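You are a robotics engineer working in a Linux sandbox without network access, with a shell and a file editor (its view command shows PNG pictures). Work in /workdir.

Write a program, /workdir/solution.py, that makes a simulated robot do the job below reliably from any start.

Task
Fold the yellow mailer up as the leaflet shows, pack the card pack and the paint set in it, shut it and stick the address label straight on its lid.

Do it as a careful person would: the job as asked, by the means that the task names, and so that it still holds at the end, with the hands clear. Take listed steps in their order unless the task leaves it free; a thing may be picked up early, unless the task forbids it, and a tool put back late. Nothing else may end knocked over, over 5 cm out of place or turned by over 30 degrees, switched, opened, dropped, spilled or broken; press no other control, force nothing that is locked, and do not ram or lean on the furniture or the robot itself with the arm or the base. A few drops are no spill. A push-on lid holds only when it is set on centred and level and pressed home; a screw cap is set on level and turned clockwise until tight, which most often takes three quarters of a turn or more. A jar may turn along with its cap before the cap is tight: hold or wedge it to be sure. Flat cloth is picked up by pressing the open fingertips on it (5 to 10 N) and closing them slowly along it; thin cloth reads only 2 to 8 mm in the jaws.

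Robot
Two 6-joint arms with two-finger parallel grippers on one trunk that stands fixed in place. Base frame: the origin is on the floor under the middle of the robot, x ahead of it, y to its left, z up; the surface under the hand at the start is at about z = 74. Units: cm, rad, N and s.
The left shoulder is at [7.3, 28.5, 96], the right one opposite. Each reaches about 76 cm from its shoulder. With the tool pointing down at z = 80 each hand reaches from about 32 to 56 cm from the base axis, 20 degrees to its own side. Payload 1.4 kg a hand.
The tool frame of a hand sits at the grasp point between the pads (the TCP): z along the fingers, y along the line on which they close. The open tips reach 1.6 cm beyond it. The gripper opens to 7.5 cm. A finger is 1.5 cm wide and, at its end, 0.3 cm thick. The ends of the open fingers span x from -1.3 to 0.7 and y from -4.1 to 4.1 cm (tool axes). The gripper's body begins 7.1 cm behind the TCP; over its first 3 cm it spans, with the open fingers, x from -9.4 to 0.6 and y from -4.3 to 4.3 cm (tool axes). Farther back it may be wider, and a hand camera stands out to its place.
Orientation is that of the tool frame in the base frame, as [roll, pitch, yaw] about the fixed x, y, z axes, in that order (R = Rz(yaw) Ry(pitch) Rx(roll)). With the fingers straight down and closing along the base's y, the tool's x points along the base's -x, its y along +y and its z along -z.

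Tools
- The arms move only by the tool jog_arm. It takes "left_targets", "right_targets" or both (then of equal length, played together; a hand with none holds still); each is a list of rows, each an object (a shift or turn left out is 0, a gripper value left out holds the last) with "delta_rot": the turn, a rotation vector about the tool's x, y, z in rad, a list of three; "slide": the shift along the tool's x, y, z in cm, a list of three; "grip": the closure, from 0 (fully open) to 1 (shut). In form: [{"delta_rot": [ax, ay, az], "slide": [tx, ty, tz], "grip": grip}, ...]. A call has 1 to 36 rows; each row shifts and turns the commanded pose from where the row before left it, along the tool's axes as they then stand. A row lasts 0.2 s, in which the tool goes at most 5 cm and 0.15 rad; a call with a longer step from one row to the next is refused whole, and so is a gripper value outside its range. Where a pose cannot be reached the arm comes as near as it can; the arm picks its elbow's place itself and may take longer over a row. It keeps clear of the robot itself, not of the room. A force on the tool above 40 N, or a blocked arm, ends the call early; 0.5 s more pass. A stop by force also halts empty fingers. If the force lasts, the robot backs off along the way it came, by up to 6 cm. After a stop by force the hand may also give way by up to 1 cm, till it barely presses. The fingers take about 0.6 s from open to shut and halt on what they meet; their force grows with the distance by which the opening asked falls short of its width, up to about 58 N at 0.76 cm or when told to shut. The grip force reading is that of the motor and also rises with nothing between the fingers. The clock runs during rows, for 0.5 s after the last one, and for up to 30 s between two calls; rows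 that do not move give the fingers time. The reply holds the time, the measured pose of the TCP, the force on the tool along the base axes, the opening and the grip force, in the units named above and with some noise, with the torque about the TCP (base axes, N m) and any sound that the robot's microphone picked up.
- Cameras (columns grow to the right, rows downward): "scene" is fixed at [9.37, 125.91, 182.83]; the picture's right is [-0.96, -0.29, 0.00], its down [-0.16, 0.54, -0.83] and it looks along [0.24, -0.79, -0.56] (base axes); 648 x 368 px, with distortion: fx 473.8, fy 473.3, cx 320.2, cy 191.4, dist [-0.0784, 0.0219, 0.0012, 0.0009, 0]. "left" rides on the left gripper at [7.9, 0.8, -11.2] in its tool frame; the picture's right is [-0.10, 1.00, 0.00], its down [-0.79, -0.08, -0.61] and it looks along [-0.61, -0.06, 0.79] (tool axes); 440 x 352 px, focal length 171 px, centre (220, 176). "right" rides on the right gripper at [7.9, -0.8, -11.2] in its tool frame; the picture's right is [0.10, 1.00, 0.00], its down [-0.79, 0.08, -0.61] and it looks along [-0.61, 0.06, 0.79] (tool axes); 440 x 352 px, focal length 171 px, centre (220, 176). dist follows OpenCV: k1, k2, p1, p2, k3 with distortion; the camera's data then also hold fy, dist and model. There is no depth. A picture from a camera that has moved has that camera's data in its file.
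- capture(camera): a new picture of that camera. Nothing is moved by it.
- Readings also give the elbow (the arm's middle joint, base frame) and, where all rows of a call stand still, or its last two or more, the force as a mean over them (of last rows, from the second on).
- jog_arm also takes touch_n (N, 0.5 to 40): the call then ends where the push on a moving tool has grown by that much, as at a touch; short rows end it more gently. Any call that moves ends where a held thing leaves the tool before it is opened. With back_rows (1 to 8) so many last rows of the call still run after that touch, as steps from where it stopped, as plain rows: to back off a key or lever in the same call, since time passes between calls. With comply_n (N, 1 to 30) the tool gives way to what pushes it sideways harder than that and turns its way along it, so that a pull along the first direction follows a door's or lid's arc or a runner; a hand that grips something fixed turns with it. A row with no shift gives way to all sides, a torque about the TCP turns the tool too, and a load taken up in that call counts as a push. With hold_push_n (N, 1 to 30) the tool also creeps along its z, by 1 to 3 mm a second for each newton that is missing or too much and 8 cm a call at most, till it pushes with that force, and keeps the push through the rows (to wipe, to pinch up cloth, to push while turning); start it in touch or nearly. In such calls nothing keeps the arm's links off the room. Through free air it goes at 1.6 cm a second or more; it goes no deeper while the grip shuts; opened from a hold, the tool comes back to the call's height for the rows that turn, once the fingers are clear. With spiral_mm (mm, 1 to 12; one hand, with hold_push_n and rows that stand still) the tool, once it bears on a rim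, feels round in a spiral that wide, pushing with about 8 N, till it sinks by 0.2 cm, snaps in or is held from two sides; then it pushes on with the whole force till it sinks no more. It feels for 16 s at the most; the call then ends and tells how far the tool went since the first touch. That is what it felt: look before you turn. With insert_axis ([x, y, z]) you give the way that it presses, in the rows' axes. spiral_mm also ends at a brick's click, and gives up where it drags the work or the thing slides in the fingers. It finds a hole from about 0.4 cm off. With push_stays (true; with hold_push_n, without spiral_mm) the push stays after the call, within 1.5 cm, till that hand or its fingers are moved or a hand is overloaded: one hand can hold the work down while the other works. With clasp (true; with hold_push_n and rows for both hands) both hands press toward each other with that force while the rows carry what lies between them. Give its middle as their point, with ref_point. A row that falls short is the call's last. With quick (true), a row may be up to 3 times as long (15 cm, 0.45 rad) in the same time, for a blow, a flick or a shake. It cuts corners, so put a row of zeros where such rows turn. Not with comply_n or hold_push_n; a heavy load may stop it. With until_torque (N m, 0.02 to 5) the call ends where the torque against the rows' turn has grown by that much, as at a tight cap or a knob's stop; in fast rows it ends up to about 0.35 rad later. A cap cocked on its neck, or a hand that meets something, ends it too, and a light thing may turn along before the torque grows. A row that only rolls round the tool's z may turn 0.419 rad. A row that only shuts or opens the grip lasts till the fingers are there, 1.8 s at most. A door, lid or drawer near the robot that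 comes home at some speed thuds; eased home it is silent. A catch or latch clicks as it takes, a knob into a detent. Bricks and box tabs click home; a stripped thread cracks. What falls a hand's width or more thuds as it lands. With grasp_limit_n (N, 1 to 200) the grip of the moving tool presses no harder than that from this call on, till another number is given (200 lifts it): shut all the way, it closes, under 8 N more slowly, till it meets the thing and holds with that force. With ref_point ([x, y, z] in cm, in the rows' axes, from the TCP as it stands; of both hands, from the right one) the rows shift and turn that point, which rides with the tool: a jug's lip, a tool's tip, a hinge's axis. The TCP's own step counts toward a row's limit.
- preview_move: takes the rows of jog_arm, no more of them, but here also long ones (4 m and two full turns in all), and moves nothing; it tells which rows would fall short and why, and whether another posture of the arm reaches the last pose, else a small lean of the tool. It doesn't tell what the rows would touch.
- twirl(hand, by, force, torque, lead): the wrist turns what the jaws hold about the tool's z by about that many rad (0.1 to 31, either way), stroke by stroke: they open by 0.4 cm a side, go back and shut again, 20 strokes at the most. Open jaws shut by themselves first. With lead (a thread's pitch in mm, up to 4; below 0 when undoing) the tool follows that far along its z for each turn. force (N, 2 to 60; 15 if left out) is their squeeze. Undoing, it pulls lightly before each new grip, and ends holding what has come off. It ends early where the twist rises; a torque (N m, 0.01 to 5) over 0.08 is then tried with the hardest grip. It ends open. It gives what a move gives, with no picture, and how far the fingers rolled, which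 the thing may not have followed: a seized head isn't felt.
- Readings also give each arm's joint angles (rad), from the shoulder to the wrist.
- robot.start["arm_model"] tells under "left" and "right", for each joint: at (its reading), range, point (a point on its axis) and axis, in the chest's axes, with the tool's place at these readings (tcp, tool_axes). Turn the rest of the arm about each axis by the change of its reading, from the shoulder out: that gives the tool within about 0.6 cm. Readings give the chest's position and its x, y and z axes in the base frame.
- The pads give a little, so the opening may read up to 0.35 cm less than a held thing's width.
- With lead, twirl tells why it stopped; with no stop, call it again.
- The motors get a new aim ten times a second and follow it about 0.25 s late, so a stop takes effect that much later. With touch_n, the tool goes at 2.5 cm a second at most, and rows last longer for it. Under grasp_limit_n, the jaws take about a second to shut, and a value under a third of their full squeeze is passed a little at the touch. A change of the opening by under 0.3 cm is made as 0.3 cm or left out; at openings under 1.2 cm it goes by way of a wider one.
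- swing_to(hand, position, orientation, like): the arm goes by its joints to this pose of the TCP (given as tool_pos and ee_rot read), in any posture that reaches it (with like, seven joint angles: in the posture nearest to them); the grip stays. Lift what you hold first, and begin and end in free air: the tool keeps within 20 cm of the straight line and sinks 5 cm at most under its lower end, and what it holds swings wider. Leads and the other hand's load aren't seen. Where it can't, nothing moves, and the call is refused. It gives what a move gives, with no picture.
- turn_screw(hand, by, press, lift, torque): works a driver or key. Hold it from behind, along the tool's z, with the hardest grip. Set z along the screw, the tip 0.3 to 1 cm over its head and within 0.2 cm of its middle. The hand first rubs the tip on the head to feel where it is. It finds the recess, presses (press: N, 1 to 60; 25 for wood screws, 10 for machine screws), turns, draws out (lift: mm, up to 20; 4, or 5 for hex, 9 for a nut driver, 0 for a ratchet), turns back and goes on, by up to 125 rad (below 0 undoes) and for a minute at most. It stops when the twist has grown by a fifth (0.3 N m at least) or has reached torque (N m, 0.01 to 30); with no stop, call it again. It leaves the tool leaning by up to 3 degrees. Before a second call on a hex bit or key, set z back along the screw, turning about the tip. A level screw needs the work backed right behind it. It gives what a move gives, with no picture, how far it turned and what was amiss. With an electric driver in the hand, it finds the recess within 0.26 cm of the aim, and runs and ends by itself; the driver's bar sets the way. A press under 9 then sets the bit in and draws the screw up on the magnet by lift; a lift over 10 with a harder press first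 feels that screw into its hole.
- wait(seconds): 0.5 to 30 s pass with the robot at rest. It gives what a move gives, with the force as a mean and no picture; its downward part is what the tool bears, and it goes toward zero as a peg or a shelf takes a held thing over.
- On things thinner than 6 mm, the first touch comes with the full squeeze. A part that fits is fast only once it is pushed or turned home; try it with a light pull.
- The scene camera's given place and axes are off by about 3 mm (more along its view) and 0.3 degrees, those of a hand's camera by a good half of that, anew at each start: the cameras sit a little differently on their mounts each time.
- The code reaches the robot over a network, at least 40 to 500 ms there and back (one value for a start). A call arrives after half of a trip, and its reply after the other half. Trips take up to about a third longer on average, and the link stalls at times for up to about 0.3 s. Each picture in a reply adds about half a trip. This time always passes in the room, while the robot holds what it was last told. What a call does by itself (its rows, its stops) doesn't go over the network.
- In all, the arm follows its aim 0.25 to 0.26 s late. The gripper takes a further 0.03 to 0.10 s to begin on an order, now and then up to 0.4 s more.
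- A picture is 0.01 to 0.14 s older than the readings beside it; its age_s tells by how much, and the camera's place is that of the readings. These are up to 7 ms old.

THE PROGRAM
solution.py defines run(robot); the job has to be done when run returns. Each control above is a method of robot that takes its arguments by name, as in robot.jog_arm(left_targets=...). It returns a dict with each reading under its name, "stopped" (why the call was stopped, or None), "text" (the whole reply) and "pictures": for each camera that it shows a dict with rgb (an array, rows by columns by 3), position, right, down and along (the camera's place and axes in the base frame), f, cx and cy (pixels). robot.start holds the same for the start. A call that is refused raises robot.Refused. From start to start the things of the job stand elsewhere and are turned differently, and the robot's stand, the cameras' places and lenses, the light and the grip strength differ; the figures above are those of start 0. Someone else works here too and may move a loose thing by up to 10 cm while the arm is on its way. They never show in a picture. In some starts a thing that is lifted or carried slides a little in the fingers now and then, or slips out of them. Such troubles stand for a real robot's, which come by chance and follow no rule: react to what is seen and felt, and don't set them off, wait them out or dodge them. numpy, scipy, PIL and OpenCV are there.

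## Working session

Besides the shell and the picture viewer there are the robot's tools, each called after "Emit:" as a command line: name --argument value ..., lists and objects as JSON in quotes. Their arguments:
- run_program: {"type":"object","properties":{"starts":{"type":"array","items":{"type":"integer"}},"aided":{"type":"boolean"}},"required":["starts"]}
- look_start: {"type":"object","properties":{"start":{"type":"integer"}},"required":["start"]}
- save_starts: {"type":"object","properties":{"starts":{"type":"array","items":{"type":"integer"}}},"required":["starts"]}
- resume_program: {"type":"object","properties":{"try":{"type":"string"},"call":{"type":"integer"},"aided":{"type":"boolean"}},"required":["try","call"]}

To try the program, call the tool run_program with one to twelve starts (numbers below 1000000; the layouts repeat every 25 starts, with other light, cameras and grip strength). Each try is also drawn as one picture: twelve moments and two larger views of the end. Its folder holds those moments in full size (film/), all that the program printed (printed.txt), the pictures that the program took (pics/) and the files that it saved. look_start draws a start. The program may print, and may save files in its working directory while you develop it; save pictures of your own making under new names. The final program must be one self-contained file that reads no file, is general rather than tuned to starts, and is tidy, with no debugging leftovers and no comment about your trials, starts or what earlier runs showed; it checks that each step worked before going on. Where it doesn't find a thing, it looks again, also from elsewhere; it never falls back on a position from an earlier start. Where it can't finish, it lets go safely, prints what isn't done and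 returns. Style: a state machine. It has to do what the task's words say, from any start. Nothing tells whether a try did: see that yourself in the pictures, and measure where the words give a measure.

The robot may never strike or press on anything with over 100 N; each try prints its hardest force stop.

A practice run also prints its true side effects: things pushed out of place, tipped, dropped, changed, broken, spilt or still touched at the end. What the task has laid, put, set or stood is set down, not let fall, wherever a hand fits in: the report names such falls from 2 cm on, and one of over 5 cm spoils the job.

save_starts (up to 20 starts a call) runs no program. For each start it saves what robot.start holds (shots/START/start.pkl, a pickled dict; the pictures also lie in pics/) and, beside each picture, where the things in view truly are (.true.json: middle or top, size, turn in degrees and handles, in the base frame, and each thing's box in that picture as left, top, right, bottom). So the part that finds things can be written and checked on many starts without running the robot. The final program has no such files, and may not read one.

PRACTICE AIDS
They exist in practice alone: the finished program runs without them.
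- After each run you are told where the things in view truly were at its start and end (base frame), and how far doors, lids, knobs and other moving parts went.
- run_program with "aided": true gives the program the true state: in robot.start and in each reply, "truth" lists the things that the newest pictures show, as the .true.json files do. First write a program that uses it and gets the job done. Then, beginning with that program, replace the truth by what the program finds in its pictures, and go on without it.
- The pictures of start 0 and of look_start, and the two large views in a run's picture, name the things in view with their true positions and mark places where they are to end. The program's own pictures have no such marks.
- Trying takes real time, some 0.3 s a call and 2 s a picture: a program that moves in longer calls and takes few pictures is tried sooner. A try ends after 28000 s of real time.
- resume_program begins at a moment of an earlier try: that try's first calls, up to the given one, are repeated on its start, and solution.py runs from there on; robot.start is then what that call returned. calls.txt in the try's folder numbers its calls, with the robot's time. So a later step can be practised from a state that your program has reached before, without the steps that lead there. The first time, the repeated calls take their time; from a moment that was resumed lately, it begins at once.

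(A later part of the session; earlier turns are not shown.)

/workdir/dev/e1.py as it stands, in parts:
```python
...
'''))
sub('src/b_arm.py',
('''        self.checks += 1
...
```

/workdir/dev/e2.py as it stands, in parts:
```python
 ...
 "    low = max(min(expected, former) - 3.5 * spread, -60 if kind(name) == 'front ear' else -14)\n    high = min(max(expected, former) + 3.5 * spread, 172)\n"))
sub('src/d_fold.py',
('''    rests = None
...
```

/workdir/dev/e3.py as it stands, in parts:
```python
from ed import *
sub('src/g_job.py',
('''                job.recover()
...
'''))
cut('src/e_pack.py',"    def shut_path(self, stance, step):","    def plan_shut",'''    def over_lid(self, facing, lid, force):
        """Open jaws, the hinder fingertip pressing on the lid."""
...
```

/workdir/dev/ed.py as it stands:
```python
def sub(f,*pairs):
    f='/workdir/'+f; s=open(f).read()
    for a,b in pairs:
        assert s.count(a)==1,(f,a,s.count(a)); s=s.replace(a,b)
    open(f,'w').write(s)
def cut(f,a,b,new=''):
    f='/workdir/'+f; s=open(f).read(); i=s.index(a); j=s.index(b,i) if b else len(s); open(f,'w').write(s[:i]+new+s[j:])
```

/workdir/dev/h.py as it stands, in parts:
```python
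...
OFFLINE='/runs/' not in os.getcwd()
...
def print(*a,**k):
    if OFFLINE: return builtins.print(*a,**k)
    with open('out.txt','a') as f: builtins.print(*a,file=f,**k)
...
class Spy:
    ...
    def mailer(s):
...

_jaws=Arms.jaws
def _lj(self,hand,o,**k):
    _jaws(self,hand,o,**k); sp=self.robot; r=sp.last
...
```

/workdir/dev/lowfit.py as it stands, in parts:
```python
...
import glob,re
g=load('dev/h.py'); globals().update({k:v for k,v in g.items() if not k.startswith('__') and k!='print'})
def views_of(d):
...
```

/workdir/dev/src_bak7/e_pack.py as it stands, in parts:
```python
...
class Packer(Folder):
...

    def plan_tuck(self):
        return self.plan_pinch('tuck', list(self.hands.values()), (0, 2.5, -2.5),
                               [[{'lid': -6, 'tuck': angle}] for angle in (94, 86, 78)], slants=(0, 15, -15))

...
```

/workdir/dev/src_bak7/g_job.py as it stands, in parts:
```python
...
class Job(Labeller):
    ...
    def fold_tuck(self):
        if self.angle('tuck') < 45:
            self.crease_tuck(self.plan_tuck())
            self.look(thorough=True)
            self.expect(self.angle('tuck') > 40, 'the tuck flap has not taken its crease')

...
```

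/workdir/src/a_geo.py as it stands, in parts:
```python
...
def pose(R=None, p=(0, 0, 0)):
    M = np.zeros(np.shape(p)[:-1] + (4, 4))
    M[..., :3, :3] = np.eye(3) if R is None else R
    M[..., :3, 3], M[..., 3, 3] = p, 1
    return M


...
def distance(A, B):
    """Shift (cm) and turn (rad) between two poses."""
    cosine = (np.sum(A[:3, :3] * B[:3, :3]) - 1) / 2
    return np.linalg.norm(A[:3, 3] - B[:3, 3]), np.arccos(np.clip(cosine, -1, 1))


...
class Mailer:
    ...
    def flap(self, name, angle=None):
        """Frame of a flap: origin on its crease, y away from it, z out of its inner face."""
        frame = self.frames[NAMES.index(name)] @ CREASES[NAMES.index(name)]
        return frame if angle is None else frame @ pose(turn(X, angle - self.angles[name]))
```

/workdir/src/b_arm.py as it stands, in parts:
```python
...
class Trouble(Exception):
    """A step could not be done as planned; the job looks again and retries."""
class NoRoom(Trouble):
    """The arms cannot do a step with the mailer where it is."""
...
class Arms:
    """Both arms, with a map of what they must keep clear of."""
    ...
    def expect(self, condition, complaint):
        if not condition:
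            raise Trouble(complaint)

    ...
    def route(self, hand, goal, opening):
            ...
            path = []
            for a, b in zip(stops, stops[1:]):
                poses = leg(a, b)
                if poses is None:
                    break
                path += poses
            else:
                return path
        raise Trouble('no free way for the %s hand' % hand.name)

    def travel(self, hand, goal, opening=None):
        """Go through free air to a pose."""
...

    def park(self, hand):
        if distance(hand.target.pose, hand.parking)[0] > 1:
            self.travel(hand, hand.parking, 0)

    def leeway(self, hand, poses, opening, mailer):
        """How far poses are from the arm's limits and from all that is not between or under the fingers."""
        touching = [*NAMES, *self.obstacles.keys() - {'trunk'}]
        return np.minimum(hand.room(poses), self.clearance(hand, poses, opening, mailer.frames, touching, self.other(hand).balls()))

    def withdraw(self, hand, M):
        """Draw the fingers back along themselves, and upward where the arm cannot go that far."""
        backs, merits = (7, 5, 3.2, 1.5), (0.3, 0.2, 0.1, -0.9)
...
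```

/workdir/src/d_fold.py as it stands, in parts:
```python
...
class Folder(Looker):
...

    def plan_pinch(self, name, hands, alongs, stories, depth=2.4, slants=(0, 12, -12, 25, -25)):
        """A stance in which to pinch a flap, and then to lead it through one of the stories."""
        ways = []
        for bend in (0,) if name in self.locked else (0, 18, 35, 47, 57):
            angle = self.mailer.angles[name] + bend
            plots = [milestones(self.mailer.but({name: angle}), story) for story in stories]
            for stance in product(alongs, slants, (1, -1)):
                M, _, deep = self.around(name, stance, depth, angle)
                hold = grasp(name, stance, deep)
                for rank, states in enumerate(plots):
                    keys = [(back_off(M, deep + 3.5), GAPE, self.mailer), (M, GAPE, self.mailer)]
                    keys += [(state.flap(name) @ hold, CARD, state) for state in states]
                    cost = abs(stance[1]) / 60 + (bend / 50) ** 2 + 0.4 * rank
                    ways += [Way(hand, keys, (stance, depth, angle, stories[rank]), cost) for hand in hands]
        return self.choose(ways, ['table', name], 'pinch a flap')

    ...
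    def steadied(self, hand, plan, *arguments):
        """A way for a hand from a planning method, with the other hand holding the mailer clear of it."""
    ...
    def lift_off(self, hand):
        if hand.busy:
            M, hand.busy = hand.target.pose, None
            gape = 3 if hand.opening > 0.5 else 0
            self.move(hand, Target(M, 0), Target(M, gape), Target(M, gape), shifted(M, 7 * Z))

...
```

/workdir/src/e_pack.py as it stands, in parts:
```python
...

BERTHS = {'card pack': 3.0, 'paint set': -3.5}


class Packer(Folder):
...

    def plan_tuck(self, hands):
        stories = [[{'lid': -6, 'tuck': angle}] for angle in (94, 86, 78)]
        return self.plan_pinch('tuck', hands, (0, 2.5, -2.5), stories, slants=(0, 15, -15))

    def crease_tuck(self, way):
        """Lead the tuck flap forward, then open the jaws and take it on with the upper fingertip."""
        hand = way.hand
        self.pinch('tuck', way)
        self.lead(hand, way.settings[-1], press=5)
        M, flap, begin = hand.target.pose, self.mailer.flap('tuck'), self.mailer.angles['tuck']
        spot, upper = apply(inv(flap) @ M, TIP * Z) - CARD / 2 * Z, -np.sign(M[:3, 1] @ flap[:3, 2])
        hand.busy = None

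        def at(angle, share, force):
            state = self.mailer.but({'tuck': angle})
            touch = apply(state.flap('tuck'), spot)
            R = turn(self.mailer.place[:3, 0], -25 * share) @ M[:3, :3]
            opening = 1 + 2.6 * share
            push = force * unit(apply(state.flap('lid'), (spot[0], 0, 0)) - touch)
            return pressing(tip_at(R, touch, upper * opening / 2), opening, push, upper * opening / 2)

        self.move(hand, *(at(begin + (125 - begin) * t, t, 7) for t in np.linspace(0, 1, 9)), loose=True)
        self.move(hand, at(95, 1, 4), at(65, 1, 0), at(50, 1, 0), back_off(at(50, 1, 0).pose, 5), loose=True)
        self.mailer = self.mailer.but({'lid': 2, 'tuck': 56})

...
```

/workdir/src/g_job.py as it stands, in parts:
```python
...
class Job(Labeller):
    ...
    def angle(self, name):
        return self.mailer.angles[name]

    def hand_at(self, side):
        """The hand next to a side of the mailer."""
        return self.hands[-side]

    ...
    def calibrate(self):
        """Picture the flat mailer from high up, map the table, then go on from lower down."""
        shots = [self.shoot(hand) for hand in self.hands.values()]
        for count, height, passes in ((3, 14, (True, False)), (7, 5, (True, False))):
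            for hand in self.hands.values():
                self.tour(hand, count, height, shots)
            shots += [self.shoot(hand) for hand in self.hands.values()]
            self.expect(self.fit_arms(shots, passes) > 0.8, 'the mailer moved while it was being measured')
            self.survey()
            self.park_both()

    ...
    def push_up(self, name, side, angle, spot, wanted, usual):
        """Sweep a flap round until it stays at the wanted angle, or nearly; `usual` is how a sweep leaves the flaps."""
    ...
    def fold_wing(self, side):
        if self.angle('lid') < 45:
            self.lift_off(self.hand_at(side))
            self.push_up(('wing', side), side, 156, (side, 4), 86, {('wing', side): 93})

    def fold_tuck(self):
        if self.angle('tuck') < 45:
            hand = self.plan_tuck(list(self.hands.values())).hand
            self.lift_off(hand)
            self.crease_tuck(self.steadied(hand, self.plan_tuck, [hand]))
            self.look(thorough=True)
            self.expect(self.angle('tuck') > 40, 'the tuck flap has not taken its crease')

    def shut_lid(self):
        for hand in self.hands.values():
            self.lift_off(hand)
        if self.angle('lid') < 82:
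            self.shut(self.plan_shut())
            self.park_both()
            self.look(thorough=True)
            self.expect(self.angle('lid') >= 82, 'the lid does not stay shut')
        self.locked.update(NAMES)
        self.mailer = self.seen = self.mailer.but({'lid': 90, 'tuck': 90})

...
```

```bash
cd /workdir; for r in runs/07[0-2]*; do awk '/CK.*fold the tuck/{f=1;s="";next} /^== CK|^Could/{if(f){o=""; for(i=1;i<=NF;i++) if($i~/^(li|tu)=/) o=o" "$i; printf "%s %s | %s %s\n", substr(FILENAME,6,11), s, b, ($1=="Could")?substr($0,30,40):o}; f=0;b=""} f&&/^ > pinch/{s=$5" "$6" "$7" "$8" "$9" "$10" "$12" "$14" "$16" "$17} f&&/\|box/{match($0,/\|box[^°]*°/); b=substr($0,RSTART,RLENGTH)}' $r/out.txt 2>/dev/null; done | cut -c1-170; W=140 dev/part 072_start14 "CK.*tuck" 1
```

```text
070_start0/ right ((0, 0, 1), 2.4, 18.9, tu=94)) 0.9 j4:2.1 reach:4.7 | |box 0.1 3.0 -0.1 -1°  tu=66
070_start11 right ((2.5, 15, 1), 2.4, 18, tu=94)) 1.1 j4:2.3 reach:2.4 | |box -0.0 2.7 -0.1 -1°  tu=53
070_start15 left ((2.5, -15, -1), 2.4, 16.7, tu=94)) 1.0 trunk/link3:2.8 j4:3.4 | |box -0.1 2.7 -0.1 0°  tu=56
070_start2/ left ((-2.5, -15, -1), 2.4, 18, tu=94)) 1.1 reach:2.3 j4:3.7 | |box -0.2 2.8 -0.1 -1°  tu=56
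071_start4/ right ((-2.5, 15, 1), 2.4, 18.1, tu=94)) 1.0 trunk/link2:2.7 j4:3.4 | |box 0.0 2.5 -0.1 1°  tu=55
071_start7/ right ((-2.5, 15, 1), 2.4, 18, tu=94)) 1.1 j4:2.4 trunk/link2:3.5 | |box 0.1 2.7 -0.1 -0°  tu=56
072_start14 right ((2.5, 0, 1), 2.4, 18, tu=86)) 1.0 li/finger0:3.7 j4:8.0 | |box 0.0 2.1 -0.1 -2°  tu=55
072_start55 right ((2.5, 0, 1), 2.4, 18, tu=86)) 1.0 li/finger0:3.7 j4:8.1 | |box -0.2 -0.6 -0.1 0°  the flap is not between the fingers.
072_start55 left ((-2.5, 0, -1), 2.4, 37.4, tu=94)) 0.6 li/finger0:3.7 other:4.0 | |box -0.7 0.6 -0.1 -4°  the flap is not between the fingers.
072_start55 right ((-2.5, 0, 1), 2.4, 34, tu=94)) 0.8 j4:2.8 Lw/finger5:3.0 | |box 0.1 4.7 -0.1 -0°  li=9 tu=56
072_start59 left ((-2.5, 0, -1), 2.4, 35, tu=94)) 1.1 li/finger0:2.7 j4:10.7 | |box 0.1 8.3 -0.1 -2°  li=28 tu=18
072_start60 left ((-2.5, 0, -1), 2.4, 35, tu=94)) 1.1 li/finger0:2.7 reach:4.2 | |box 1.7 1.3 -0.1 10°  li=5 tu=57
072_start66 right ((-2.5, 0, 1), 2.4, 35, tu=94)) 1.1 li/finger0:2.7 reach:10.9 | |box 0.2 10.6 -0.1 1°  li=29 tu=15
072_start67 left ((0, 0, -1), 2.4, 35, tu=94)) 1.1 li/finger0:2.7 j4:11.5 | |box -0.4 12.1 -0.1 -1°  the mailer does not look as it should.
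072_start67 right ((2.5, 0, 1), 2.4, 13.3, tu=94)) 0.4 li/finger0:3.8 j4:9.5 | |box 0.3 9.8 -0.1 2°  the mailer does not look as it should.
072_start67  |   li=35 tu=11
== CK 572 fold the tuck flap t=912 fr=89 Lfe=90 Rfe=90 Lo=90 Ro=90 Lr=77 Rr=78 Li=102 Ri=101 Rbe=90 ba=88 Lbe=90 Rw=92 Lw=95
 > pinch a flap right ((2.5, 0, 1), 2.4, 18, (li=-6 tu=86)) cost 1.0 k1 li/finger0:3.7 j4:8.0
#573 l [-38.1 -10.6 19.5] F-0,2,1 o0.00 b -0.2 -0.7 -0.1 1° 
#574 r [3.3 3.5 27.2] F1,0,0 o4.61 b -0.2 -0.7 -0.1 1° 
 LOOK #576 fit 0.43 off -0.02 -0.02 0.8° | Rw=92 Lw=95 | ERR  
#577 r [2.9 5.7 21.5] F-1,1,1 o4.61 
#578 r [3.1 5.7 20.3] F3,-3,-0 o4.61 
#579 r [3 5.7 21 ] F1,-2,-0 o4.61 
#580 r [2.9 5.7 21 ] F2,-2,-1 o4.61 
#581 r [3.1 5.7 21 ] F2,-4,-2 o1.38 li=2 
#582 r [3.2 5.3 21 ] F1,-3,0 o0.24 tu=9 li=7 b 0.1 1.8 0.0 -0° t1 
#583 r [3 4.7 20.8] F-1,4,1 o0.20 li=9 ba=91 b 0.2 1.9 0.0 -0° 
#585 r [2.9 3.7 18.1] F0,-1,7 o0.20 tu=76 li=6 b 0.0 2.1 -0.1 -2° 
#586 r [3.7 1 10.6] F1,-1,-0 o3.60 li=1 tu=64 b 0.0 2.1 -0.1 -2° 
#587 r [2.8 -0.7 21.2] F-1,2,0 o3.60 tu=55 b 0.0 2.1 -0.1 -2° 
 LOOK #589 fit 0.39 off -0.06 0.00 0.8° | tu=55 Rw=92 Lw=95 | ERR  
== CK 589 shut the lid t=938 fr=89 Lfe=90 Rfe=90 Lo=90 Ro=90 Lr=77 Rr=78 Li=102 Ri=101 Rbe=90 ba=91 Lbe=90 Rw=92 Lw=95 tu=55
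```

```bash
cd /workdir/dev; cat > e4.py <<'E'
from ed import *
sub('src/g_job.py',
('''            self.lift_off(self.hand_at(side))
            self.push_up(('wing', side), side, 156, (side, 4), 86, {('wing', side): 93})
''','''            self.push_up(('wing', side), side, 156, (side, 4), 86, {('wing', side): 93})
            self.lift_off(self.hand_at(-side))
'''),
('''            hand = self.plan_tuck(list(self.hands.values())).hand
            self.lift_off(hand)
            self.crease_tuck(self.steadied(hand, self.plan_tuck, [hand]))
''','''            self.crease_tuck(self.plan_tuck())
'''),
('''        for hand in self.hands.values():
            self.lift_off(hand)
        if self.angle('lid') < 82:''','''        if self.angle('lid') < 82:'''))
sub('src/e_pack.py',
('''    def plan_tuck(self, hands):
''','''    def plan_tuck(self):
        """Nothing holds the box, so the jaws must close nearly in line with the flap."""
'''),
("self.plan_pinch('tuck', hands, (0, 2.5, -2.5), stories, slants=(0, 15, -15))","self.plan_pinch('tuck', self.hands.values(), (0, 2.5, -2.5), stories, slants=(0, 15, -15), bends=(10, 18))"),
("self.mailer.but({'lid': 2, 'tuck': 56})","self.mailer.but({'lid': 2, 'tuck': 56, 'place': self.mailer.place @ pose(None, SHOVE * Y)})"),
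("BERTHS = {'card pack': 3.0, 'paint set': -3.5}\n","BERTHS = {'card pack': 3.0, 'paint set': -3.5}\nSHOVE = 2.0    # how far the box slides away while its tuck flap is creased\n"))
sub('src/d_fold.py',
("depth=2.4, slants=(0, 12, -12, 25, -25)):","depth=2.4, slants=(0, 12, -12, 25, -25), bends=(0, 18, 35, 47, 57)):"),
("for bend in (0,) if name in self.locked else (0, 18, 35, 47, 57):","for bend in (0,) if name in self.locked else bends:"))
E
python3 e4.py; cat > dall <<'E'
#!/bin/bash
cd /workdir/dev
A=${1:-"0 2 4 6 8 10 12 14 16 18 20 22 24"}; B=${2:-"1 3 5 7 9 11 13 15 17 19 21 23"}
(timeout 570 python3 dry.py $A > d1.txt 2>&1 &  timeout 570 python3 dry.py $B > d2.txt 2>&1; wait)
cat d1.txt d2.txt | uniq | awk '/^start/{printf "%s ", $2; next} /^Could/{printf "[%s] ", substr($0,11,50); next} {print}' | sed -E "s/ fr Ri Li Rbe Lbe/*/g; s/\.0//g; s/drags//; s/undone None//; s/'//g" | cut -c1-200 | head -30
E
chmod +x dall; ./dall
```

```text
0    [39 -11 -75 fr, 40 -7 -95*] |  cpu 19 sim 787
2   NOWAY left [ 1.27  1.    15  13  2.48 -07] [-05 -08  2.    18  1.32 -0.7 ] [32.24 -9.23 86.46] [31. 30. 95.] cargo 0 | other:3.9 fr/finger0:5.1 | other:3.5 li/finger0:5.9 | other:-5.4 trunk/link8:
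[press the label down: no free way for the left han]    [38 -8 -75 fr] |  cpu 18 sim 768
4    [39 3 -90*, 39 3 -100*] |  cpu 36 sim 820
6    [41 -6 -90*] |  cpu 25 sim 764
8    [41 3 -90*] |  cpu 23 sim 797
10    [40 -12 -75 fr] |  cpu 23 sim 743
12    [43 -1 -35 fr, 39 3 -115 fr, 41 2 -90*] |  cpu 27 sim 849
14    [39 -10 -85 fr] |  cpu 20 sim 768
16    [39 -14 -85 fr, 39 -7 -90*] |  cpu 20 sim 798
18    [36 -12 -90 Li] |  cpu 22 sim 758
20    [41 -7 -75 fr, 39 -7 -90*] |  cpu 27 sim 790
22    [41 -4 -100*] |  cpu 26 sim 776
24    [41 2 -90*] |  cpu 25 sim 783
1    [] |  cpu 20 sim 750
3    [37 -4 -100 Rbe, 41 0 -90*, 39 0 -100*] |  cpu 32 sim 810
5    [39 -12 -80 fr] |  cpu 15 sim 747
7    [41 -9 -90*] |  cpu 20 sim 765
9    [40 -3 -90*] |  cpu 23 sim 791
11    [38 -7 -80 fr] |  cpu 20 sim 776
13    [36 -11 -80 fr, 39 -4 -90*] |  cpu 32 sim 810
15    [35 0 -80*, 39 -3 -90*] |  cpu 37 sim 803
17    [39 3 -100 fr] |  cpu 25 sim 777
19    [40 1 -90 Ri] |  cpu 22 sim 747
21    [37 7 -90 fr] |  cpu 18 sim 793
23    [35 -7 -75 Rbe, 39 -11 -75 Ri Rbe] |  cpu 16 sim 765
```

```bash
cd /workdir/dev; cat > e5.py <<'E'
from ed import *
sub('src/b_arm.py',
("raise Trouble('no free way for the %s hand' % hand.name)","raise NoRoom('no free way for the %s hand' % hand.name)"),
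('''    def park(self, hand):
        if distance(hand.target.pose, hand.parking)[0] > 1:
            self.travel(hand, hand.parking, 0)
''','''    def park(self, hand):
        """If the other hand is in the way and holds nothing down, that one goes first."""
        other = self.other(hand)
        if distance(hand.target.pose, hand.parking)[0] > 1:
            try:
                self.travel(hand, hand.parking, 0)
            except NoRoom:
                self.expect(not other.busy, 'the %s hand is hemmed in' % hand.name)
                self.travel(other, other.parking, 0)
                self.travel(hand, hand.parking, 0)
'''))
sub('dev/h.py',("_jaws=Arms.jaws\n","""_wait=Arms.wait
def _lw(self,seconds):
    _wait(self,seconds); r=self.robot.last
    if not OFFLINE and (r['stopped'] or 'measured' in r['text'] or 'back' in r['text'].split('truth')[0]): print(' WAITSTOP #%d'%self.robot.n,r['stopped'],'|',' '.join(l for l in r['text'].split('\\n') if not l.startswith(('left','right','chest','time','truth')))[:200])
Arms.wait=_lw
_jaws=Arms.jaws
"""))
E
python3 e5.py; ./dall "2" "16"; cat mk; sed -n 1,39p h.py | cut -c1-220
```

```text
2   NOWAY left [ 1.27  1.    15  13  2.48 -07] [-05 -08  2.    18  1.32 -0.7 ] [32.24 -9.23 86.46] [31. 30. 95.] cargo 0 | other:3.9 fr/finger0:5.1 | other:3.5 li/finger0:5.9 | other:-5.4 trunk/link8:
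   [38 -8 -75 fr] |  cpu 18 sim 761
16    [39 -14 -85 fr, 39 -7 -90*] |  cpu 20 sim 798
#!/bin/bash
# mk [extra files]: aided build; mk final: the plain program
cd /workdir
if [ "$1" = final ]; then cat src/[a-g]_*.py > solution.py; else cat src/[a-g]_*.py dev/h.py dev/hj.py "$@" > solution.py; fi
python3 -c "import ast;ast.parse(open('solution.py').read())"


# ======================= dev harness
import builtins, os, pickle, sys, types
np.set_printoptions(precision=2, suppress=True, linewidth=170)
OFFLINE='/runs/' not in os.getcwd()
START=0 if OFFLINE else int(os.getcwd().split('start')[-1]); VAR=START//25
def print(*a,**k):
    if OFFLINE: return builtins.print(*a,**k)
    with open('out.txt','a') as f: builtins.print(*a,file=f,**k)
TN={'front wall':'front','back wall':'back','lid':'lid','tuck flap':'tuck'}
for _s,_w in((1,'right'),(-1,'left')):
    for _a,_b in(('front ear','front ear'),('back ear','back ear'),('lid wing','wing'),('outer wall','outer'),('wall top','rim'),('inner wall','inner')): TN[_w+' '+_a]=(_b,_s)
def short(n): return n[:2] if isinstance(n,str) else 'LR'[n[1]>0]+''.join(w[0] for w in n[0].split())
def show_angles(A): return ' '.join('%s=%.0f'%(short(n),v) for n,v in A.items() if abs(v)>1.4)
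class Spy:
    "counts calls, keeps the newest truth, logs"
    def __init__(s,robot,n=0):
        s.robot=robot; s.n=n; s.start=robot.start; s.Refused=robot.Refused; s.truth={}; s.job=None; s.fresh={}; s.time=0; s.note(robot.start)
    def note(s,r):
        s.last=r; s.time=r.get('time',s.time); s.fresh={t['name']:t for t in r.get('truth',[])}; s.truth.update(s.fresh); s.stamp={**s.__dict__.get('stamp',{}),**dict.fromkeys(s.fresh,s.n)}
    def __getattr__(s,name):
        f=getattr(s.robot,name)
        def g(**k):
            r=f(**k); s.n+=1; s.note(r)
            for l in r['text'].split('\n'):
                if any(w in l for w in ('lick','sound','thud','heard')): print('  SOUND #%d'%s.n,l[:100])
            return r
        return g
    def angles(s,fresh=False): return {TN[n[14:]]:t['now'] for n,t in (s.fresh if fresh else s.truth).items() if 'now' in t and n[14:] in TN}
    def mailer(s):
        t=s.truth['yellow mailer']; m=Mailer(flat_pose(*t['centre'][:2],t['yaw']),s.angles())
        P=[(TN[n[14:]],u['centre']) for n,u in s.fresh.items() if 'now' in u]
        if len(P)>3 and t['tilt']<2:
            c=lambda n:np.r_[(PANELS[n][3].min(0)+PANELS[n][3].max(0))/2,.15]
            L=np.array([apply(inv(m.place)@m.frames[NAMES.index(n)],c(n)) for n,_ in P])[:,:2]; W=np.array([p for _,p in P])[:,:2]
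            L=L-L.mean(0); W=W-W.mean(0); yaw=np.degrees(np.arctan2((L[:,0]*W[:,1]-L[:,1]*W[:,0]).sum(),(L*W).sum()))
            m=m.but({'place':flat_pose(*t['centre'][:2],t['yaw']+np.clip(wrap(yaw-t['yaw']),-.5,.5))})
        return m
```

```bash
cd /workdir; dev/mk
```

```text
(no output)
```

Emit:
run_program --starts '[72,73,74,75,76,77,78,79,81,82,83,86]' --aided true

```text
start 72: the program ran to its end; ended at 1334 s after 780 calls; force stops 0; side effects: none; picture: runs/075_start72/film.png
truly, at the start (base frame, cm): yellow mailer middle [45.4, -14.4, 74.2], turned -66.0 degrees; card pack middle [43.1, -43.5, 76.0], turned -82.0 degrees; yellow mailer inside top [45.8, -14.3, 74.3], turned -66.0 degrees; paint set middle [53.1, -42.9, 76.0], turned -89.0 degrees; address label middle [52.4, 24.4, 81.5], turned -69.0 degrees; yellow mailer left front ear middle [32.7, -7.3, 74.1], turned to 0.0 degrees (shut 90.0, open 0.0); yellow mailer left inner wall middle [37.8, 3.1, 74.2], turned to -0.0 degrees (shut 90.0, open 0.0); yellow mailer left wall top middle [39.1, 0.1, 74.2], turned to -0.0 degrees (shut 90.0, open 0.0); yellow mailer right front ear middle [42.0, -28.6, 74.1], turned to -0.0 degrees (shut 90.0, open 0.0); yellow mailer left outer wall middle [40.5, -3.0, 74.2], turned to -0.0 degrees (shut 90.0, open 0.0); yellow mailer front wall middle [37.3, -18.0, 74.1], turned to 0.0 degrees (shut 90.0, open 0.0); yellow mailer right outer wall middle [50.4, -25.8, 74.2], turned to 0.0 degrees (shut 90.0, open 0.0); yellow mailer right wall top middle [51.7, -28.9, 74.2], turned to -0.0 degrees (shut 90.0, open 0.0); yellow mailer right inner wall middle [53.1, -31.9, 74.1], turned to -0.0 degrees (shut 90.0, open 0.0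); yellow mailer left back ear middle [48.9, -0.2, 74.2], turned to 0.0 degrees (shut 90.0, open 0.0); small goods board middle [48.1, -43.2, 74.6], turned -86.0 degrees
truly, at the end (base frame, cm): address label middle [42.9, 3.3, 80.2], turned -89.0 degrees; yellow mailer left wall top middle [42.7, 12.0, 80.3], turned to 75.4 degrees (shut 90.0, open 0.0); yellow mailer left outer wall middle [42.6, 12.3, 77.2], turned to 89.7 degrees (shut 90.0, open 0.0); yellow mailer left inner wall middle [42.7, 11.6, 77.4], turned to 103.7 degrees (shut 90.0, open 0.0); small goods board middle [48.1, -43.4, 74.5], turned -87.0 degrees; yellow mailer right wall top middle [42.7, -6.1, 80.3], turned to 83.0 degrees (shut 90.0, open 0.0); label feeder middle [55.9, 25.8, 77.7], turned -69.0 degrees; folded painting t-shirt middle [52.0, 46.5, 77.1], turned -89.0 degrees; yellow mailer right outer wall middle [42.7, -6.4, 77.2], turned to 89.6 degrees (shut 90.0, open 0.0); yellow mailer right inner wall middle [42.7, -5.7, 77.3], turned to 96.2 degrees (shut 90.0, open 0.0); folded painting t-shirt middle [53.0, 46.9, 75.0], turned -91.0 degrees; yellow mailer front wall middle [36.8, 2.9, 77.2], turned to 89.3 degrees (shut 90.0, open 0.0); yellow mailer lid middle [42.7, 2.9, 80.0], turned to 91.2 degrees (shut 90.0, open 0.0)
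truly, parts that move: yellow mailer left front ear turns from 90 (shut) to 0 (open) degrees: 0 at the start, -27.9 to 158.8 on the way, 89.5 at the end; yellow mailer left inner wall turns from 90 (shut) to 0 (open) degrees: -0 at the start, -0 to 140.9 on the way, 103.7 at the end; yellow mailer left wall top turns from 90 (shut) to 0 (open) degrees: -0 at the start, -2.1 to 89.8 on the way, 75.4 at the end; yellow mailer right front ear turns from 90 (shut) to 0 (open) degrees: -0 at the start, -27.9 to 170.4 on the way, 89.5 at the end; yellow mailer left outer wall turns from 90 (shut) to 0 (open) degrees: -0 at the start, -0.4 to 102 on the way, 89.7 at the end; yellow mailer front wall turns from 90 (shut) to 0 (open) degrees: 0 at the start, 0 to 147 on the way, 89.3 at the end; yellow mailer right outer wall turns from 90 (shut) to 0 (open) degrees: 0 at the start, -0.2 to 90.6 on the way, 89.6 at the end; yellow mailer right wall top turns from 90 (shut) to 0 (open) degrees: -0 at the start, -2.4 to 91.2 on the way, 83 at the end
END None

start 73: the program ran to its end; ended at 1416 s after 698 calls; force stops 0; side effects: none; picture: runs/075_start73/film.png
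truly, at the start (base frame, cm): yellow mailer middle [27.9, -4.4, 74.1], turned -97.0 degrees; card pack middle [35.9, -39.3, 76.0], turned 155.0 degrees; yellow mailer inside top [28.3, -4.4, 74.3], turned -97.0 degrees; paint set middle [31.0, -48.1, 76.0], turned 148.0 degrees; address label middle [41.7, 22.4, 81.5], turned -59.0 degrees; yellow mailer front wall middle [19.0, -3.3, 74.1], turned to -0.0 degrees (shut 90.0, open 0.0); yellow mailer left outer wall middle [29.3, 7.9, 74.1], turned to -0.0 degrees (shut 90.0, open 0.0); yellow mailer left front ear middle [20.5, 8.2, 74.1], turned to -0.0 degrees (shut 90.0, open 0.0); yellow mailer back wall middle [36.8, -5.5, 74.1], turned to -0.0 degrees (shut 90.0, open 0.0); yellow mailer left wall top middle [29.7, 11.3, 74.1], turned to 0.0 degrees (shut 90.0, open 0.0); yellow mailer left back ear middle [38.0, 6.1, 74.1], turned to 0.0 degrees (shut 90.0, open 0.0); yellow mailer left inner wall middle [30.1, 14.6, 74.1], turned to 0.0 degrees (shut 90.0, open 0.0); yellow mailer right inner wall middle [25.6, -23.4, 74.1], turned to 0.0 degrees (shut 90.0, open 0.0); yellow mailer right outer wall middle [26.4, -16.7, 74.1], turned to -0.0 degrees (shut 90.0, open 0.0); yellow mailer right front ear middle [17.7, -14.9, 74.1], turned to -0.0 degrees (shut 90.0, open 0.0); yellow mailer right wall top middle [26.0, -20.1, 74.1], turned to 0.0 degrees (shut 90.0, open 0.0)
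truly, at the end (base frame, cm): yellow mailer middle [39.0, -1.8, 74.1], turned -90.0 degrees; card pack middle [39.0, -6.1, 75.2], turned -179.0 degrees; yellow mailer inside top [39.4, -1.8, 74.3], turned -90.0 degrees; paint set middle [39.0, 0.4, 75.2], turned -177.0 degrees; address label middle [41.7, 22.4, 81.5], turned -59.0 degrees; yellow mailer left wall top middle [39.0, 12.1, 78.6], turned to 36.3 degrees (shut 90.0, open 0.0); yellow mailer left inner wall middle [39.0, 9.3, 79.7], turned to 85.9 degrees (shut 90.0, open 0.0); yellow mailer left front ear middle [35.6, 7.2, 77.1], turned to 90.6 degrees (shut 90.0, open 0.0); yellow mailer left outer wall middle [39.0, 9.8, 76.2], turned to 42.5 degrees (shut 90.0, open 0.0); yellow mailer left lid wing middle [42.5, 6.7, 85.9], turned to 83.5 degrees (shut 90.0, open 0.0); yellow mailer left back ear middle [42.4, 7.1, 77.2], turned to 92.0 degrees (shut 90.0, open 0.0); label feeder middle [45.0, 24.4, 77.7], turned -59.0 degrees; yellow mailer front wall middle [33.0, -1.8, 77.2], turned to 88.9 degrees (shut 90.0, open 0.0); yellow mailer tuck flap middle [41.7, -1.8, 91.2], turned to 96.8 degrees (shut 90.0, open 0.0); yellow mailer lid middle [44.8, -1.8, 86.0], turned to 6.7 degrees (shut 90.0, open 0.0); yellow mailer back wall middle [45.0, -1.8, 77.2], turned to 87.2 degrees (shut 90.0, open 0.0)
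truly, parts that move: yellow mailer front wall turns from 90 (shut) to 0 (open) degrees: -0 at the start, -0 to 142.7 on the way, 88.9 at the end; yellow mailer left outer wall turns from 90 (shut) to 0 (open) degrees: -0 at the start, -0.2 to 102.7 on the way, 42.5 at the end; yellow mailer left front ear turns from 90 (shut) to 0 (open) degrees: -0 at the start, -17.2 to 162.7 on the way, 90.6 at the end; yellow mailer back wall turns from 90 (shut) to 0 (open) degrees: -0 at the start, -0.5 to 92.3 on the way, 87.2 at the end; yellow mailer left wall top turns from 90 (shut) to 0 (open) degrees: 0 at the start, -2.5 to 82.1 on the way, 36.3 at the end; yellow mailer left back ear turns from 90 (shut) to 0 (open) degrees: 0 at the start, 0 to 164.3 on the way, 92 at the end; yellow mailer left inner wall turns from 90 (shut) to 0 (open) degrees: 0 at the start, 0 to 136 on the way, 85.9 at the end; yellow mailer right inner wall turns from 90 (shut) to 0 (open) degrees: 0 at the start, -0.1 to 139 on the way, 102.9 at the end
END stopped

start 74: the program ran to its end; ended at 1075 s after 672 calls; force stops 1, the hardest at 40 N; side effects: none; picture: runs/075_start74/film.png
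truly, at the start (base frame, cm): yellow mailer middle [40.6, 3.6, 74.1], turned -108.0 degrees; card pack middle [39.2, -36.8, 76.0], turned 10.0 degrees; yellow mailer inside top [41.0, 3.4, 74.3], turned -108.0 degrees; paint set middle [38.1, -26.8, 76.0], turned 3.0 degrees; address label middle [48.6, 37.5, 81.5], turned -98.0 degrees; yellow mailer right inner wall middle [34.7, -14.6, 74.1], turned to 0.0 degrees (shut 90.0, open 0.0); yellow mailer left front ear middle [35.8, 17.3, 74.1], turned to -0.0 degrees (shut 90.0, open 0.0); yellow mailer front wall middle [32.1, 6.3, 74.1], turned to 0.0 degrees (shut 90.0, open 0.0); yellow mailer right wall top middle [35.7, -11.5, 74.1], turned to 0.0 degrees (shut 90.0, open 0.0); small goods board middle [38.7, -31.8, 74.5], turned 6.0 degrees; yellow mailer right outer wall middle [36.8, -8.2, 74.1], turned to -0.0 degrees (shut 90.0, open 0.0); yellow mailer left outer wall middle [44.4, 15.3, 74.1], turned to -0.0 degrees (shut 90.0, open 0.0); yellow mailer right back ear middle [45.4, -10.2, 74.1], turned to 0.0 degrees (shut 90.0, open 0.0); yellow mailer left wall top middle [45.5, 18.6, 74.1], turned to 0.0 degrees (shut 90.0, open 0.0); yellow mailer right front ear middle [28.6, -4.8, 74.1], turned to -0.0 degrees (shut 90.0, open 0.0); yellow mailer left inner wall middle [46.5, 21.7, 74.1], turned to 0.0 degrees (shut 90.0, open 0.0)
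truly, at the end (base frame, cm): address label middle [44.3, 1.1, 80.2], turned -85.0 degrees; small goods board middle [38.7, -31.8, 74.5], turned 6.0 degrees; yellow mailer left wall top middle [43.8, 10.1, 80.3], turned to 76.9 degrees (shut 90.0, open 0.0); label feeder middle [52.4, 37.0, 77.7], turned -98.0 degrees; yellow mailer left outer wall middle [43.7, 10.5, 77.2], turned to 89.7 degrees (shut 90.0, open 0.0); yellow mailer right wall top middle [45.2, -7.8, 80.4], turned to 73.1 degrees (shut 90.0, open 0.0); yellow mailer left inner wall middle [43.8, 9.8, 77.4], turned to 102.3 degrees (shut 90.0, open 0.0); yellow mailer right outer wall middle [45.2, -8.2, 77.2], turned to 89.8 degrees (shut 90.0, open 0.0); yellow mailer right inner wall middle [45.1, -7.5, 77.4], turned to 106.0 degrees (shut 90.0, open 0.0); yellow mailer lid middle [44.5, 1.2, 80.0], turned to 91.2 degrees (shut 90.0, open 0.0); yellow mailer front wall middle [38.6, 0.7, 77.2], turned to 89.3 degrees (shut 90.0, open 0.0); folded painting t-shirt middle [47.0, 56.5, 77.1], turned -89.0 degrees; folded painting t-shirt middle [48.0, 56.9, 75.0], turned -91.0 degrees; yellow mailer back wall middle [50.3, 1.6, 77.2], turned to 91.1 degrees (shut 90.0, open 0.0); blue ringed brush middle [67.0, -41.2, 76.1], turned -90.0 degrees; red ringed brush middle [67.0, -44.3, 76.1], turned -90.0 degrees
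truly, parts that move: yellow mailer right inner wall turns from 90 (shut) to 0 (open) degrees: 0 at the start, -5.6 to 135.9 on the way, 106 at the end; yellow mailer left front ear turns from 90 (shut) to 0 (open) degrees: -0 at the start, -27.9 to 169.6 on the way, 89.5 at the end; yellow mailer front wall turns from 90 (shut) to 0 (open) degrees: 0 at the start, 0 to 147 on the way, 89.3 at the end; yellow mailer right wall top turns from 90 (shut) to 0 (open) degrees: 0 at the start, -2.3 to 85.8 on the way, 73.1 at the end; yellow mailer right outer wall turns from 90 (shut) to 0 (open) degrees: -0 at the start, -0.2 to 102.1 on the way, 89.8 at the end; yellow mailer left outer wall turns from 90 (shut) to 0 (open) degrees: -0 at the start, -0.2 to 90.6 on the way, 89.7 at the end; yellow mailer right back ear turns from 90 (shut) to 0 (open) degrees: 0 at the start, 0 to 162.4 on the way, 89.6 at the end; yellow mailer left wall top turns from 90 (shut) to 0 (open) degrees: 0 at the start, -2.4 to 89.4 on the way, 76.9 at the end
END None

start 75: the program ran to its end; ended at 1327 s after 816 calls; force stops 0; side effects: none; picture: runs/075_start75/film.png
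truly, at the start (base frame, cm): yellow mailer middle [45.9, -10.2, 74.1], turned -168.0 degrees; card pack middle [36.8, -51.2, 76.0], turned -77.0 degrees; yellow mailer inside top [46.0, -10.5, 74.3], turned -168.0 degrees; paint set middle [46.7, -49.7, 76.0], turned -84.0 degrees; address label middle [38.2, 21.8, 81.5], turned -115.0 degrees; yellow mailer right back ear middle [36.4, -21.2, 74.1], turned to 0.0 degrees (shut 90.0, open 0.0); yellow mailer right lid wing middle [39.5, -29.8, 74.1], turned to 0.0 degrees (shut 90.0, open 0.0); folded painting t-shirt middle [47.0, 41.5, 77.1], turned -89.0 degrees; yellow mailer right inner wall middle [27.2, -14.2, 74.1], turned to -0.0 degrees (shut 90.0, open 0.0); yellow mailer right wall top middle [30.5, -13.5, 74.1], turned to -0.0 degrees (shut 90.0, open 0.0); folded painting t-shirt middle [48.0, 41.9, 75.0], turned -91.0 degrees; label feeder middle [41.6, 20.1, 77.7], turned -115.0 degrees; yellow mailer right outer wall middle [33.8, -12.8, 74.1], turned to -0.0 degrees (shut 90.0, open 0.0); yellow mailer lid middle [49.7, -27.5, 74.1], turned to -0.0 degrees (shut 90.0, open 0.0); yellow mailer back wall middle [47.8, -18.9, 74.1], turned to -0.0 degrees (shut 90.0, open 0.0); yellow mailer right front ear middle [32.7, -4.0, 74.1], turned to -0.0 degrees (shut 90.0, open 0.0)
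truly, at the end (base frame, cm): address label middle [44.2, -0.8, 80.3], turned -101.0 degrees; label feeder middle [41.6, 20.1, 77.7], turned -115.0 degrees; folded painting t-shirt middle [47.0, 41.5, 77.1], turned -89.0 degrees; yellow mailer right wall top middle [40.9, -9.7, 80.4], turned to 73.6 degrees (shut 90.0, open 0.0); yellow mailer right outer wall middle [40.8, -10.0, 77.2], turned to 89.8 degrees (shut 90.0, open 0.0); folded painting t-shirt middle [48.0, 41.9, 75.0], turned -91.0 degrees; yellow mailer right inner wall middle [41.0, -9.3, 77.4], turned to 105.5 degrees (shut 90.0, open 0.0); yellow mailer left wall top middle [44.3, 8.0, 80.3], turned to 81.2 degrees (shut 90.0, open 0.0); small goods board middle [41.8, -50.4, 74.5], turned -81.0 degrees; yellow mailer left outer wall middle [44.3, 8.4, 77.2], turned to 89.6 degrees (shut 90.0, open 0.0); yellow mailer left inner wall middle [44.2, 7.7, 77.4], turned to 98.1 degrees (shut 90.0, open 0.0); yellow mailer left lid wing middle [44.1, 7.1, 77.8], turned to 92.9 degrees (shut 90.0, open 0.0); yellow mailer lid middle [42.6, -0.8, 80.0], turned to 91.1 degrees (shut 90.0, open 0.0); yellow mailer front wall middle [36.7, 0.3, 77.2], turned to 89.2 degrees (shut 90.0, open 0.0)
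truly, parts that move: yellow mailer right back ear turns from 90 (shut) to 0 (open) degrees: 0 at the start, 0 to 170.2 on the way, 89.6 at the end; yellow mailer right lid wing turns from 90 (shut) to 0 (open) degrees: 0 at the start, 0 to 172 on the way, 95 at the end; yellow mailer right inner wall turns from 90 (shut) to 0 (open) degrees: -0 at the start, -0 to 139.3 on the way, 105.5 at the end; yellow mailer right wall top turns from 90 (shut) to 0 (open) degrees: -0 at the start, -2.4 to 90 on the way, 73.6 at the end; yellow mailer right outer wall turns from 90 (shut) to 0 (open) degrees: -0 at the start, -0.2 to 90.6 on the way, 89.8 at the end; yellow mailer lid turns from 90 (shut) to 0 (open) degrees: -0 at the start, -10.7 to 91.3 on the way, 91.1 at the end; yellow mailer back wall turns from 90 (shut) to 0 (open) degrees: -0 at the start, -0.6 to 92.3 on the way, 91.2 at the end; yellow mailer right front ear turns from 90 (shut) to 0 (open) degrees: -0 at the start, -21.9 to 162 on the way, 89.6 at the end
END None

start 76: the program ran to its end; ended at 951 s after 636 calls; force stops 0; side effects: parcel lid is still touched; parcel flap is still touched; parcel does not stay where it was left; tube set does not stay where it was left; tree cards does not stay where it was left; picture: runs/075_start76/film.png
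truly, at the start (base frame, cm): yellow mailer middle [36.7, 1.4, 74.1], turned -88.0 degrees; card pack middle [44.5, -31.8, 76.0], turned -172.0 degrees; yellow mailer inside top [37.1, 1.4, 74.3], turned -88.0 degrees; paint set middle [45.1, -41.8, 76.0], turned -179.0 degrees; address label middle [42.7, 30.3, 81.5], turned -73.0 degrees; yellow mailer right inner wall middle [37.2, -17.7, 74.1], turned to 0.0 degrees (shut 90.0, open 0.0); yellow mailer right wall top middle [37.1, -14.3, 74.1], turned to 0.0 degrees (shut 90.0, open 0.0); yellow mailer right outer wall middle [37.1, -11.0, 74.1], turned to -0.0 degrees (shut 90.0, open 0.0); yellow mailer right front ear middle [28.2, -10.4, 74.1], turned to -0.0 degrees (shut 90.0, open 0.0); yellow mailer right back ear middle [45.8, -9.9, 74.1], turned to 0.0 degrees (shut 90.0, open 0.0); yellow mailer front wall middle [27.8, 1.2, 74.1], turned to 0.0 degrees (shut 90.0, open 0.0); yellow mailer left front ear middle [27.6, 12.8, 74.1], turned to -0.0 degrees (shut 90.0, open 0.0); small goods board middle [44.8, -36.8, 74.5], turned -176.0 degrees; yellow mailer left outer wall middle [36.4, 13.8, 74.1], turned to -0.0 degrees (shut 90.0, open 0.0); yellow mailer right lid wing middle [54.8, -8.5, 74.1], turned to 0.0 degrees (shut 90.0, open 0.0); yellow mailer back wall middle [45.7, 1.7, 74.1], turned to -0.0 degrees (shut 90.0, open 0.0)
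truly, at the end (base frame, cm): yellow mailer middle [33.4, -20.5, 78.6], turned -137.0 degrees; card pack middle [31.1, -23.0, 79.1], turned 137.0 degrees; yellow mailer inside top [33.7, -20.8, 78.8], turned -137.0 degrees; paint set middle [35.7, -19.3, 80.1], turned 134.0 degrees; address label middle [42.7, 30.3, 81.5], turned -73.0 degrees; yellow mailer tuck flap middle [34.6, -26.4, 96.0], turned to 84.3 degrees (shut 90.0, open 0.0); yellow mailer right lid wing middle [29.5, -30.9, 88.7], turned to 94.8 degrees (shut 90.0, open 0.0); yellow mailer lid middle [36.8, -27.1, 89.8], turned to -0.1 degrees (shut 90.0, open 0.0); yellow mailer right wall top middle [26.4, -27.6, 83.0], turned to 83.4 degrees (shut 90.0, open 0.0); yellow mailer left lid wing middle [41.1, -20.1, 91.6], turned to 92.5 degrees (shut 90.0, open 0.0); yellow mailer back wall middle [37.3, -25.3, 81.2], turned to 87.5 degrees (shut 90.0, open 0.0); yellow mailer right inner wall middle [26.9, -26.8, 80.2], turned to 95.8 degrees (shut 90.0, open 0.0); yellow mailer right outer wall middle [26.4, -27.2, 80.0], turned to 89.6 degrees (shut 90.0, open 0.0); yellow mailer front wall middle [29.1, -16.7, 82.0], turned to 89.7 degrees (shut 90.0, open 0.0); yellow mailer left inner wall middle [40.3, -14.6, 86.4], turned to 81.3 degrees (shut 90.0, open 0.0); yellow mailer left front ear middle [37.5, -12.5, 83.4], turned to 86.9 degrees (shut 90.0, open 0.0)
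truly, parts that move: yellow mailer right inner wall turns from 90 (shut) to 0 (open) degrees: 0 at the start, 0 to 139.5 on the way, 95.8 at the end; yellow mailer right wall top turns from 90 (shut) to 0 (open) degrees: 0 at the start, -2.4 to 89 on the way, 83.4 at the end; yellow mailer right outer wall turns from 90 (shut) to 0 (open) degrees: -0 at the start, -0.2 to 90.6 on the way, 89.6 at the end; yellow mailer right front ear turns from 90 (shut) to 0 (open) degrees: -0 at the start, -27.9 to 172 on the way, 89.5 at the end; yellow mailer right back ear turns from 90 (shut) to 0 (open) degrees: 0 at the start, 0 to 172 on the way, 89.5 at the end; yellow mailer front wall turns from 90 (shut) to 0 (open) degrees: 0 at the start, 0 to 147.1 on the way, 89.7 at the end; yellow mailer left front ear turns from 90 (shut) to 0 (open) degrees: -0 at the start, -27.9 to 159.4 on the way, 86.9 at the end; yellow mailer left outer wall turns from 90 (shut) to 0 (open) degrees: -0 at the start, -0.3 to 99.9 on the way, 49.1 at the end
END make room to finish

start 77: the program ran to its end; ended at 1118 s after 748 calls; force stops 0; side effects: none; picture: runs/075_start77/film.png
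truly, at the start (base frame, cm): yellow mailer middle [48.1, -11.2, 74.2], turned -112.0 degrees; card pack middle [39.3, -39.4, 76.0], turned -136.0 degrees; yellow mailer inside top [48.5, -11.4, 74.3], turned -112.0 degrees; paint set middle [45.8, -47.0, 76.0], turned -143.0 degrees; address label middle [44.7, 23.5, 81.5], turned -79.0 degrees; small goods board middle [42.6, -43.2, 74.6], turned -140.0 degrees; yellow mailer right inner wall middle [40.8, -28.9, 74.1], turned to -0.0 degrees (shut 90.0, open 0.0); yellow mailer right wall top middle [42.1, -25.8, 74.2], turned to -0.0 degrees (shut 90.0, open 0.0); yellow mailer front wall middle [39.8, -7.9, 74.2], turned to -0.0 degrees (shut 90.0, open 0.0); yellow mailer left front ear middle [44.3, 2.8, 74.2], turned to -0.0 degrees (shut 90.0, open 0.0); yellow mailer right outer wall middle [43.4, -22.7, 74.2], turned to 0.0 degrees (shut 90.0, open 0.0); yellow mailer right front ear middle [35.5, -18.6, 74.2], turned to -0.0 degrees (shut 90.0, open 0.0); yellow mailer right back ear middle [51.8, -25.3, 74.1], turned to 0.0 degrees (shut 90.0, open 0.0); yellow mailer left outer wall middle [52.8, 0.2, 74.2], turned to -0.0 degrees (shut 90.0, open 0.0); yellow mailer left wall top middle [54.1, 3.4, 74.2], turned to -0.0 degrees (shut 90.0, open 0.0); label feeder middle [48.4, 24.3, 77.7], turned -79.0 degrees
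truly, at the end (base frame, cm): address label middle [43.7, -3.5, 80.2], turned -93.0 degrees; label feeder middle [48.4, 24.3, 77.7], turned -79.0 degrees; yellow mailer right wall top middle [43.3, -12.9, 80.3], turned to 82.6 degrees (shut 90.0, open 0.0); yellow mailer right outer wall middle [43.3, -13.2, 77.2], turned to 89.6 degrees (shut 90.0, open 0.0); yellow mailer right inner wall middle [43.3, -12.5, 77.3], turned to 96.6 degrees (shut 90.0, open 0.0); small goods board middle [44.0, -43.0, 74.5], turned -148.0 degrees; folded painting t-shirt middle [47.0, 46.5, 77.1], turned -89.0 degrees; folded painting t-shirt middle [48.0, 46.9, 75.0], turned -91.0 degrees; yellow mailer left wall top middle [44.2, 5.1, 80.3], turned to 75.2 degrees (shut 90.0, open 0.0); yellow mailer lid middle [43.8, -3.9, 80.0], turned to 91.1 degrees (shut 90.0, open 0.0); yellow mailer front wall middle [37.8, -3.6, 77.2], turned to 89.2 degrees (shut 90.0, open 0.0); yellow mailer left outer wall middle [44.3, 5.5, 77.2], turned to 89.7 degrees (shut 90.0, open 0.0); yellow mailer left inner wall middle [44.2, 4.8, 77.4], turned to 103.9 degrees (shut 90.0, open 0.0)
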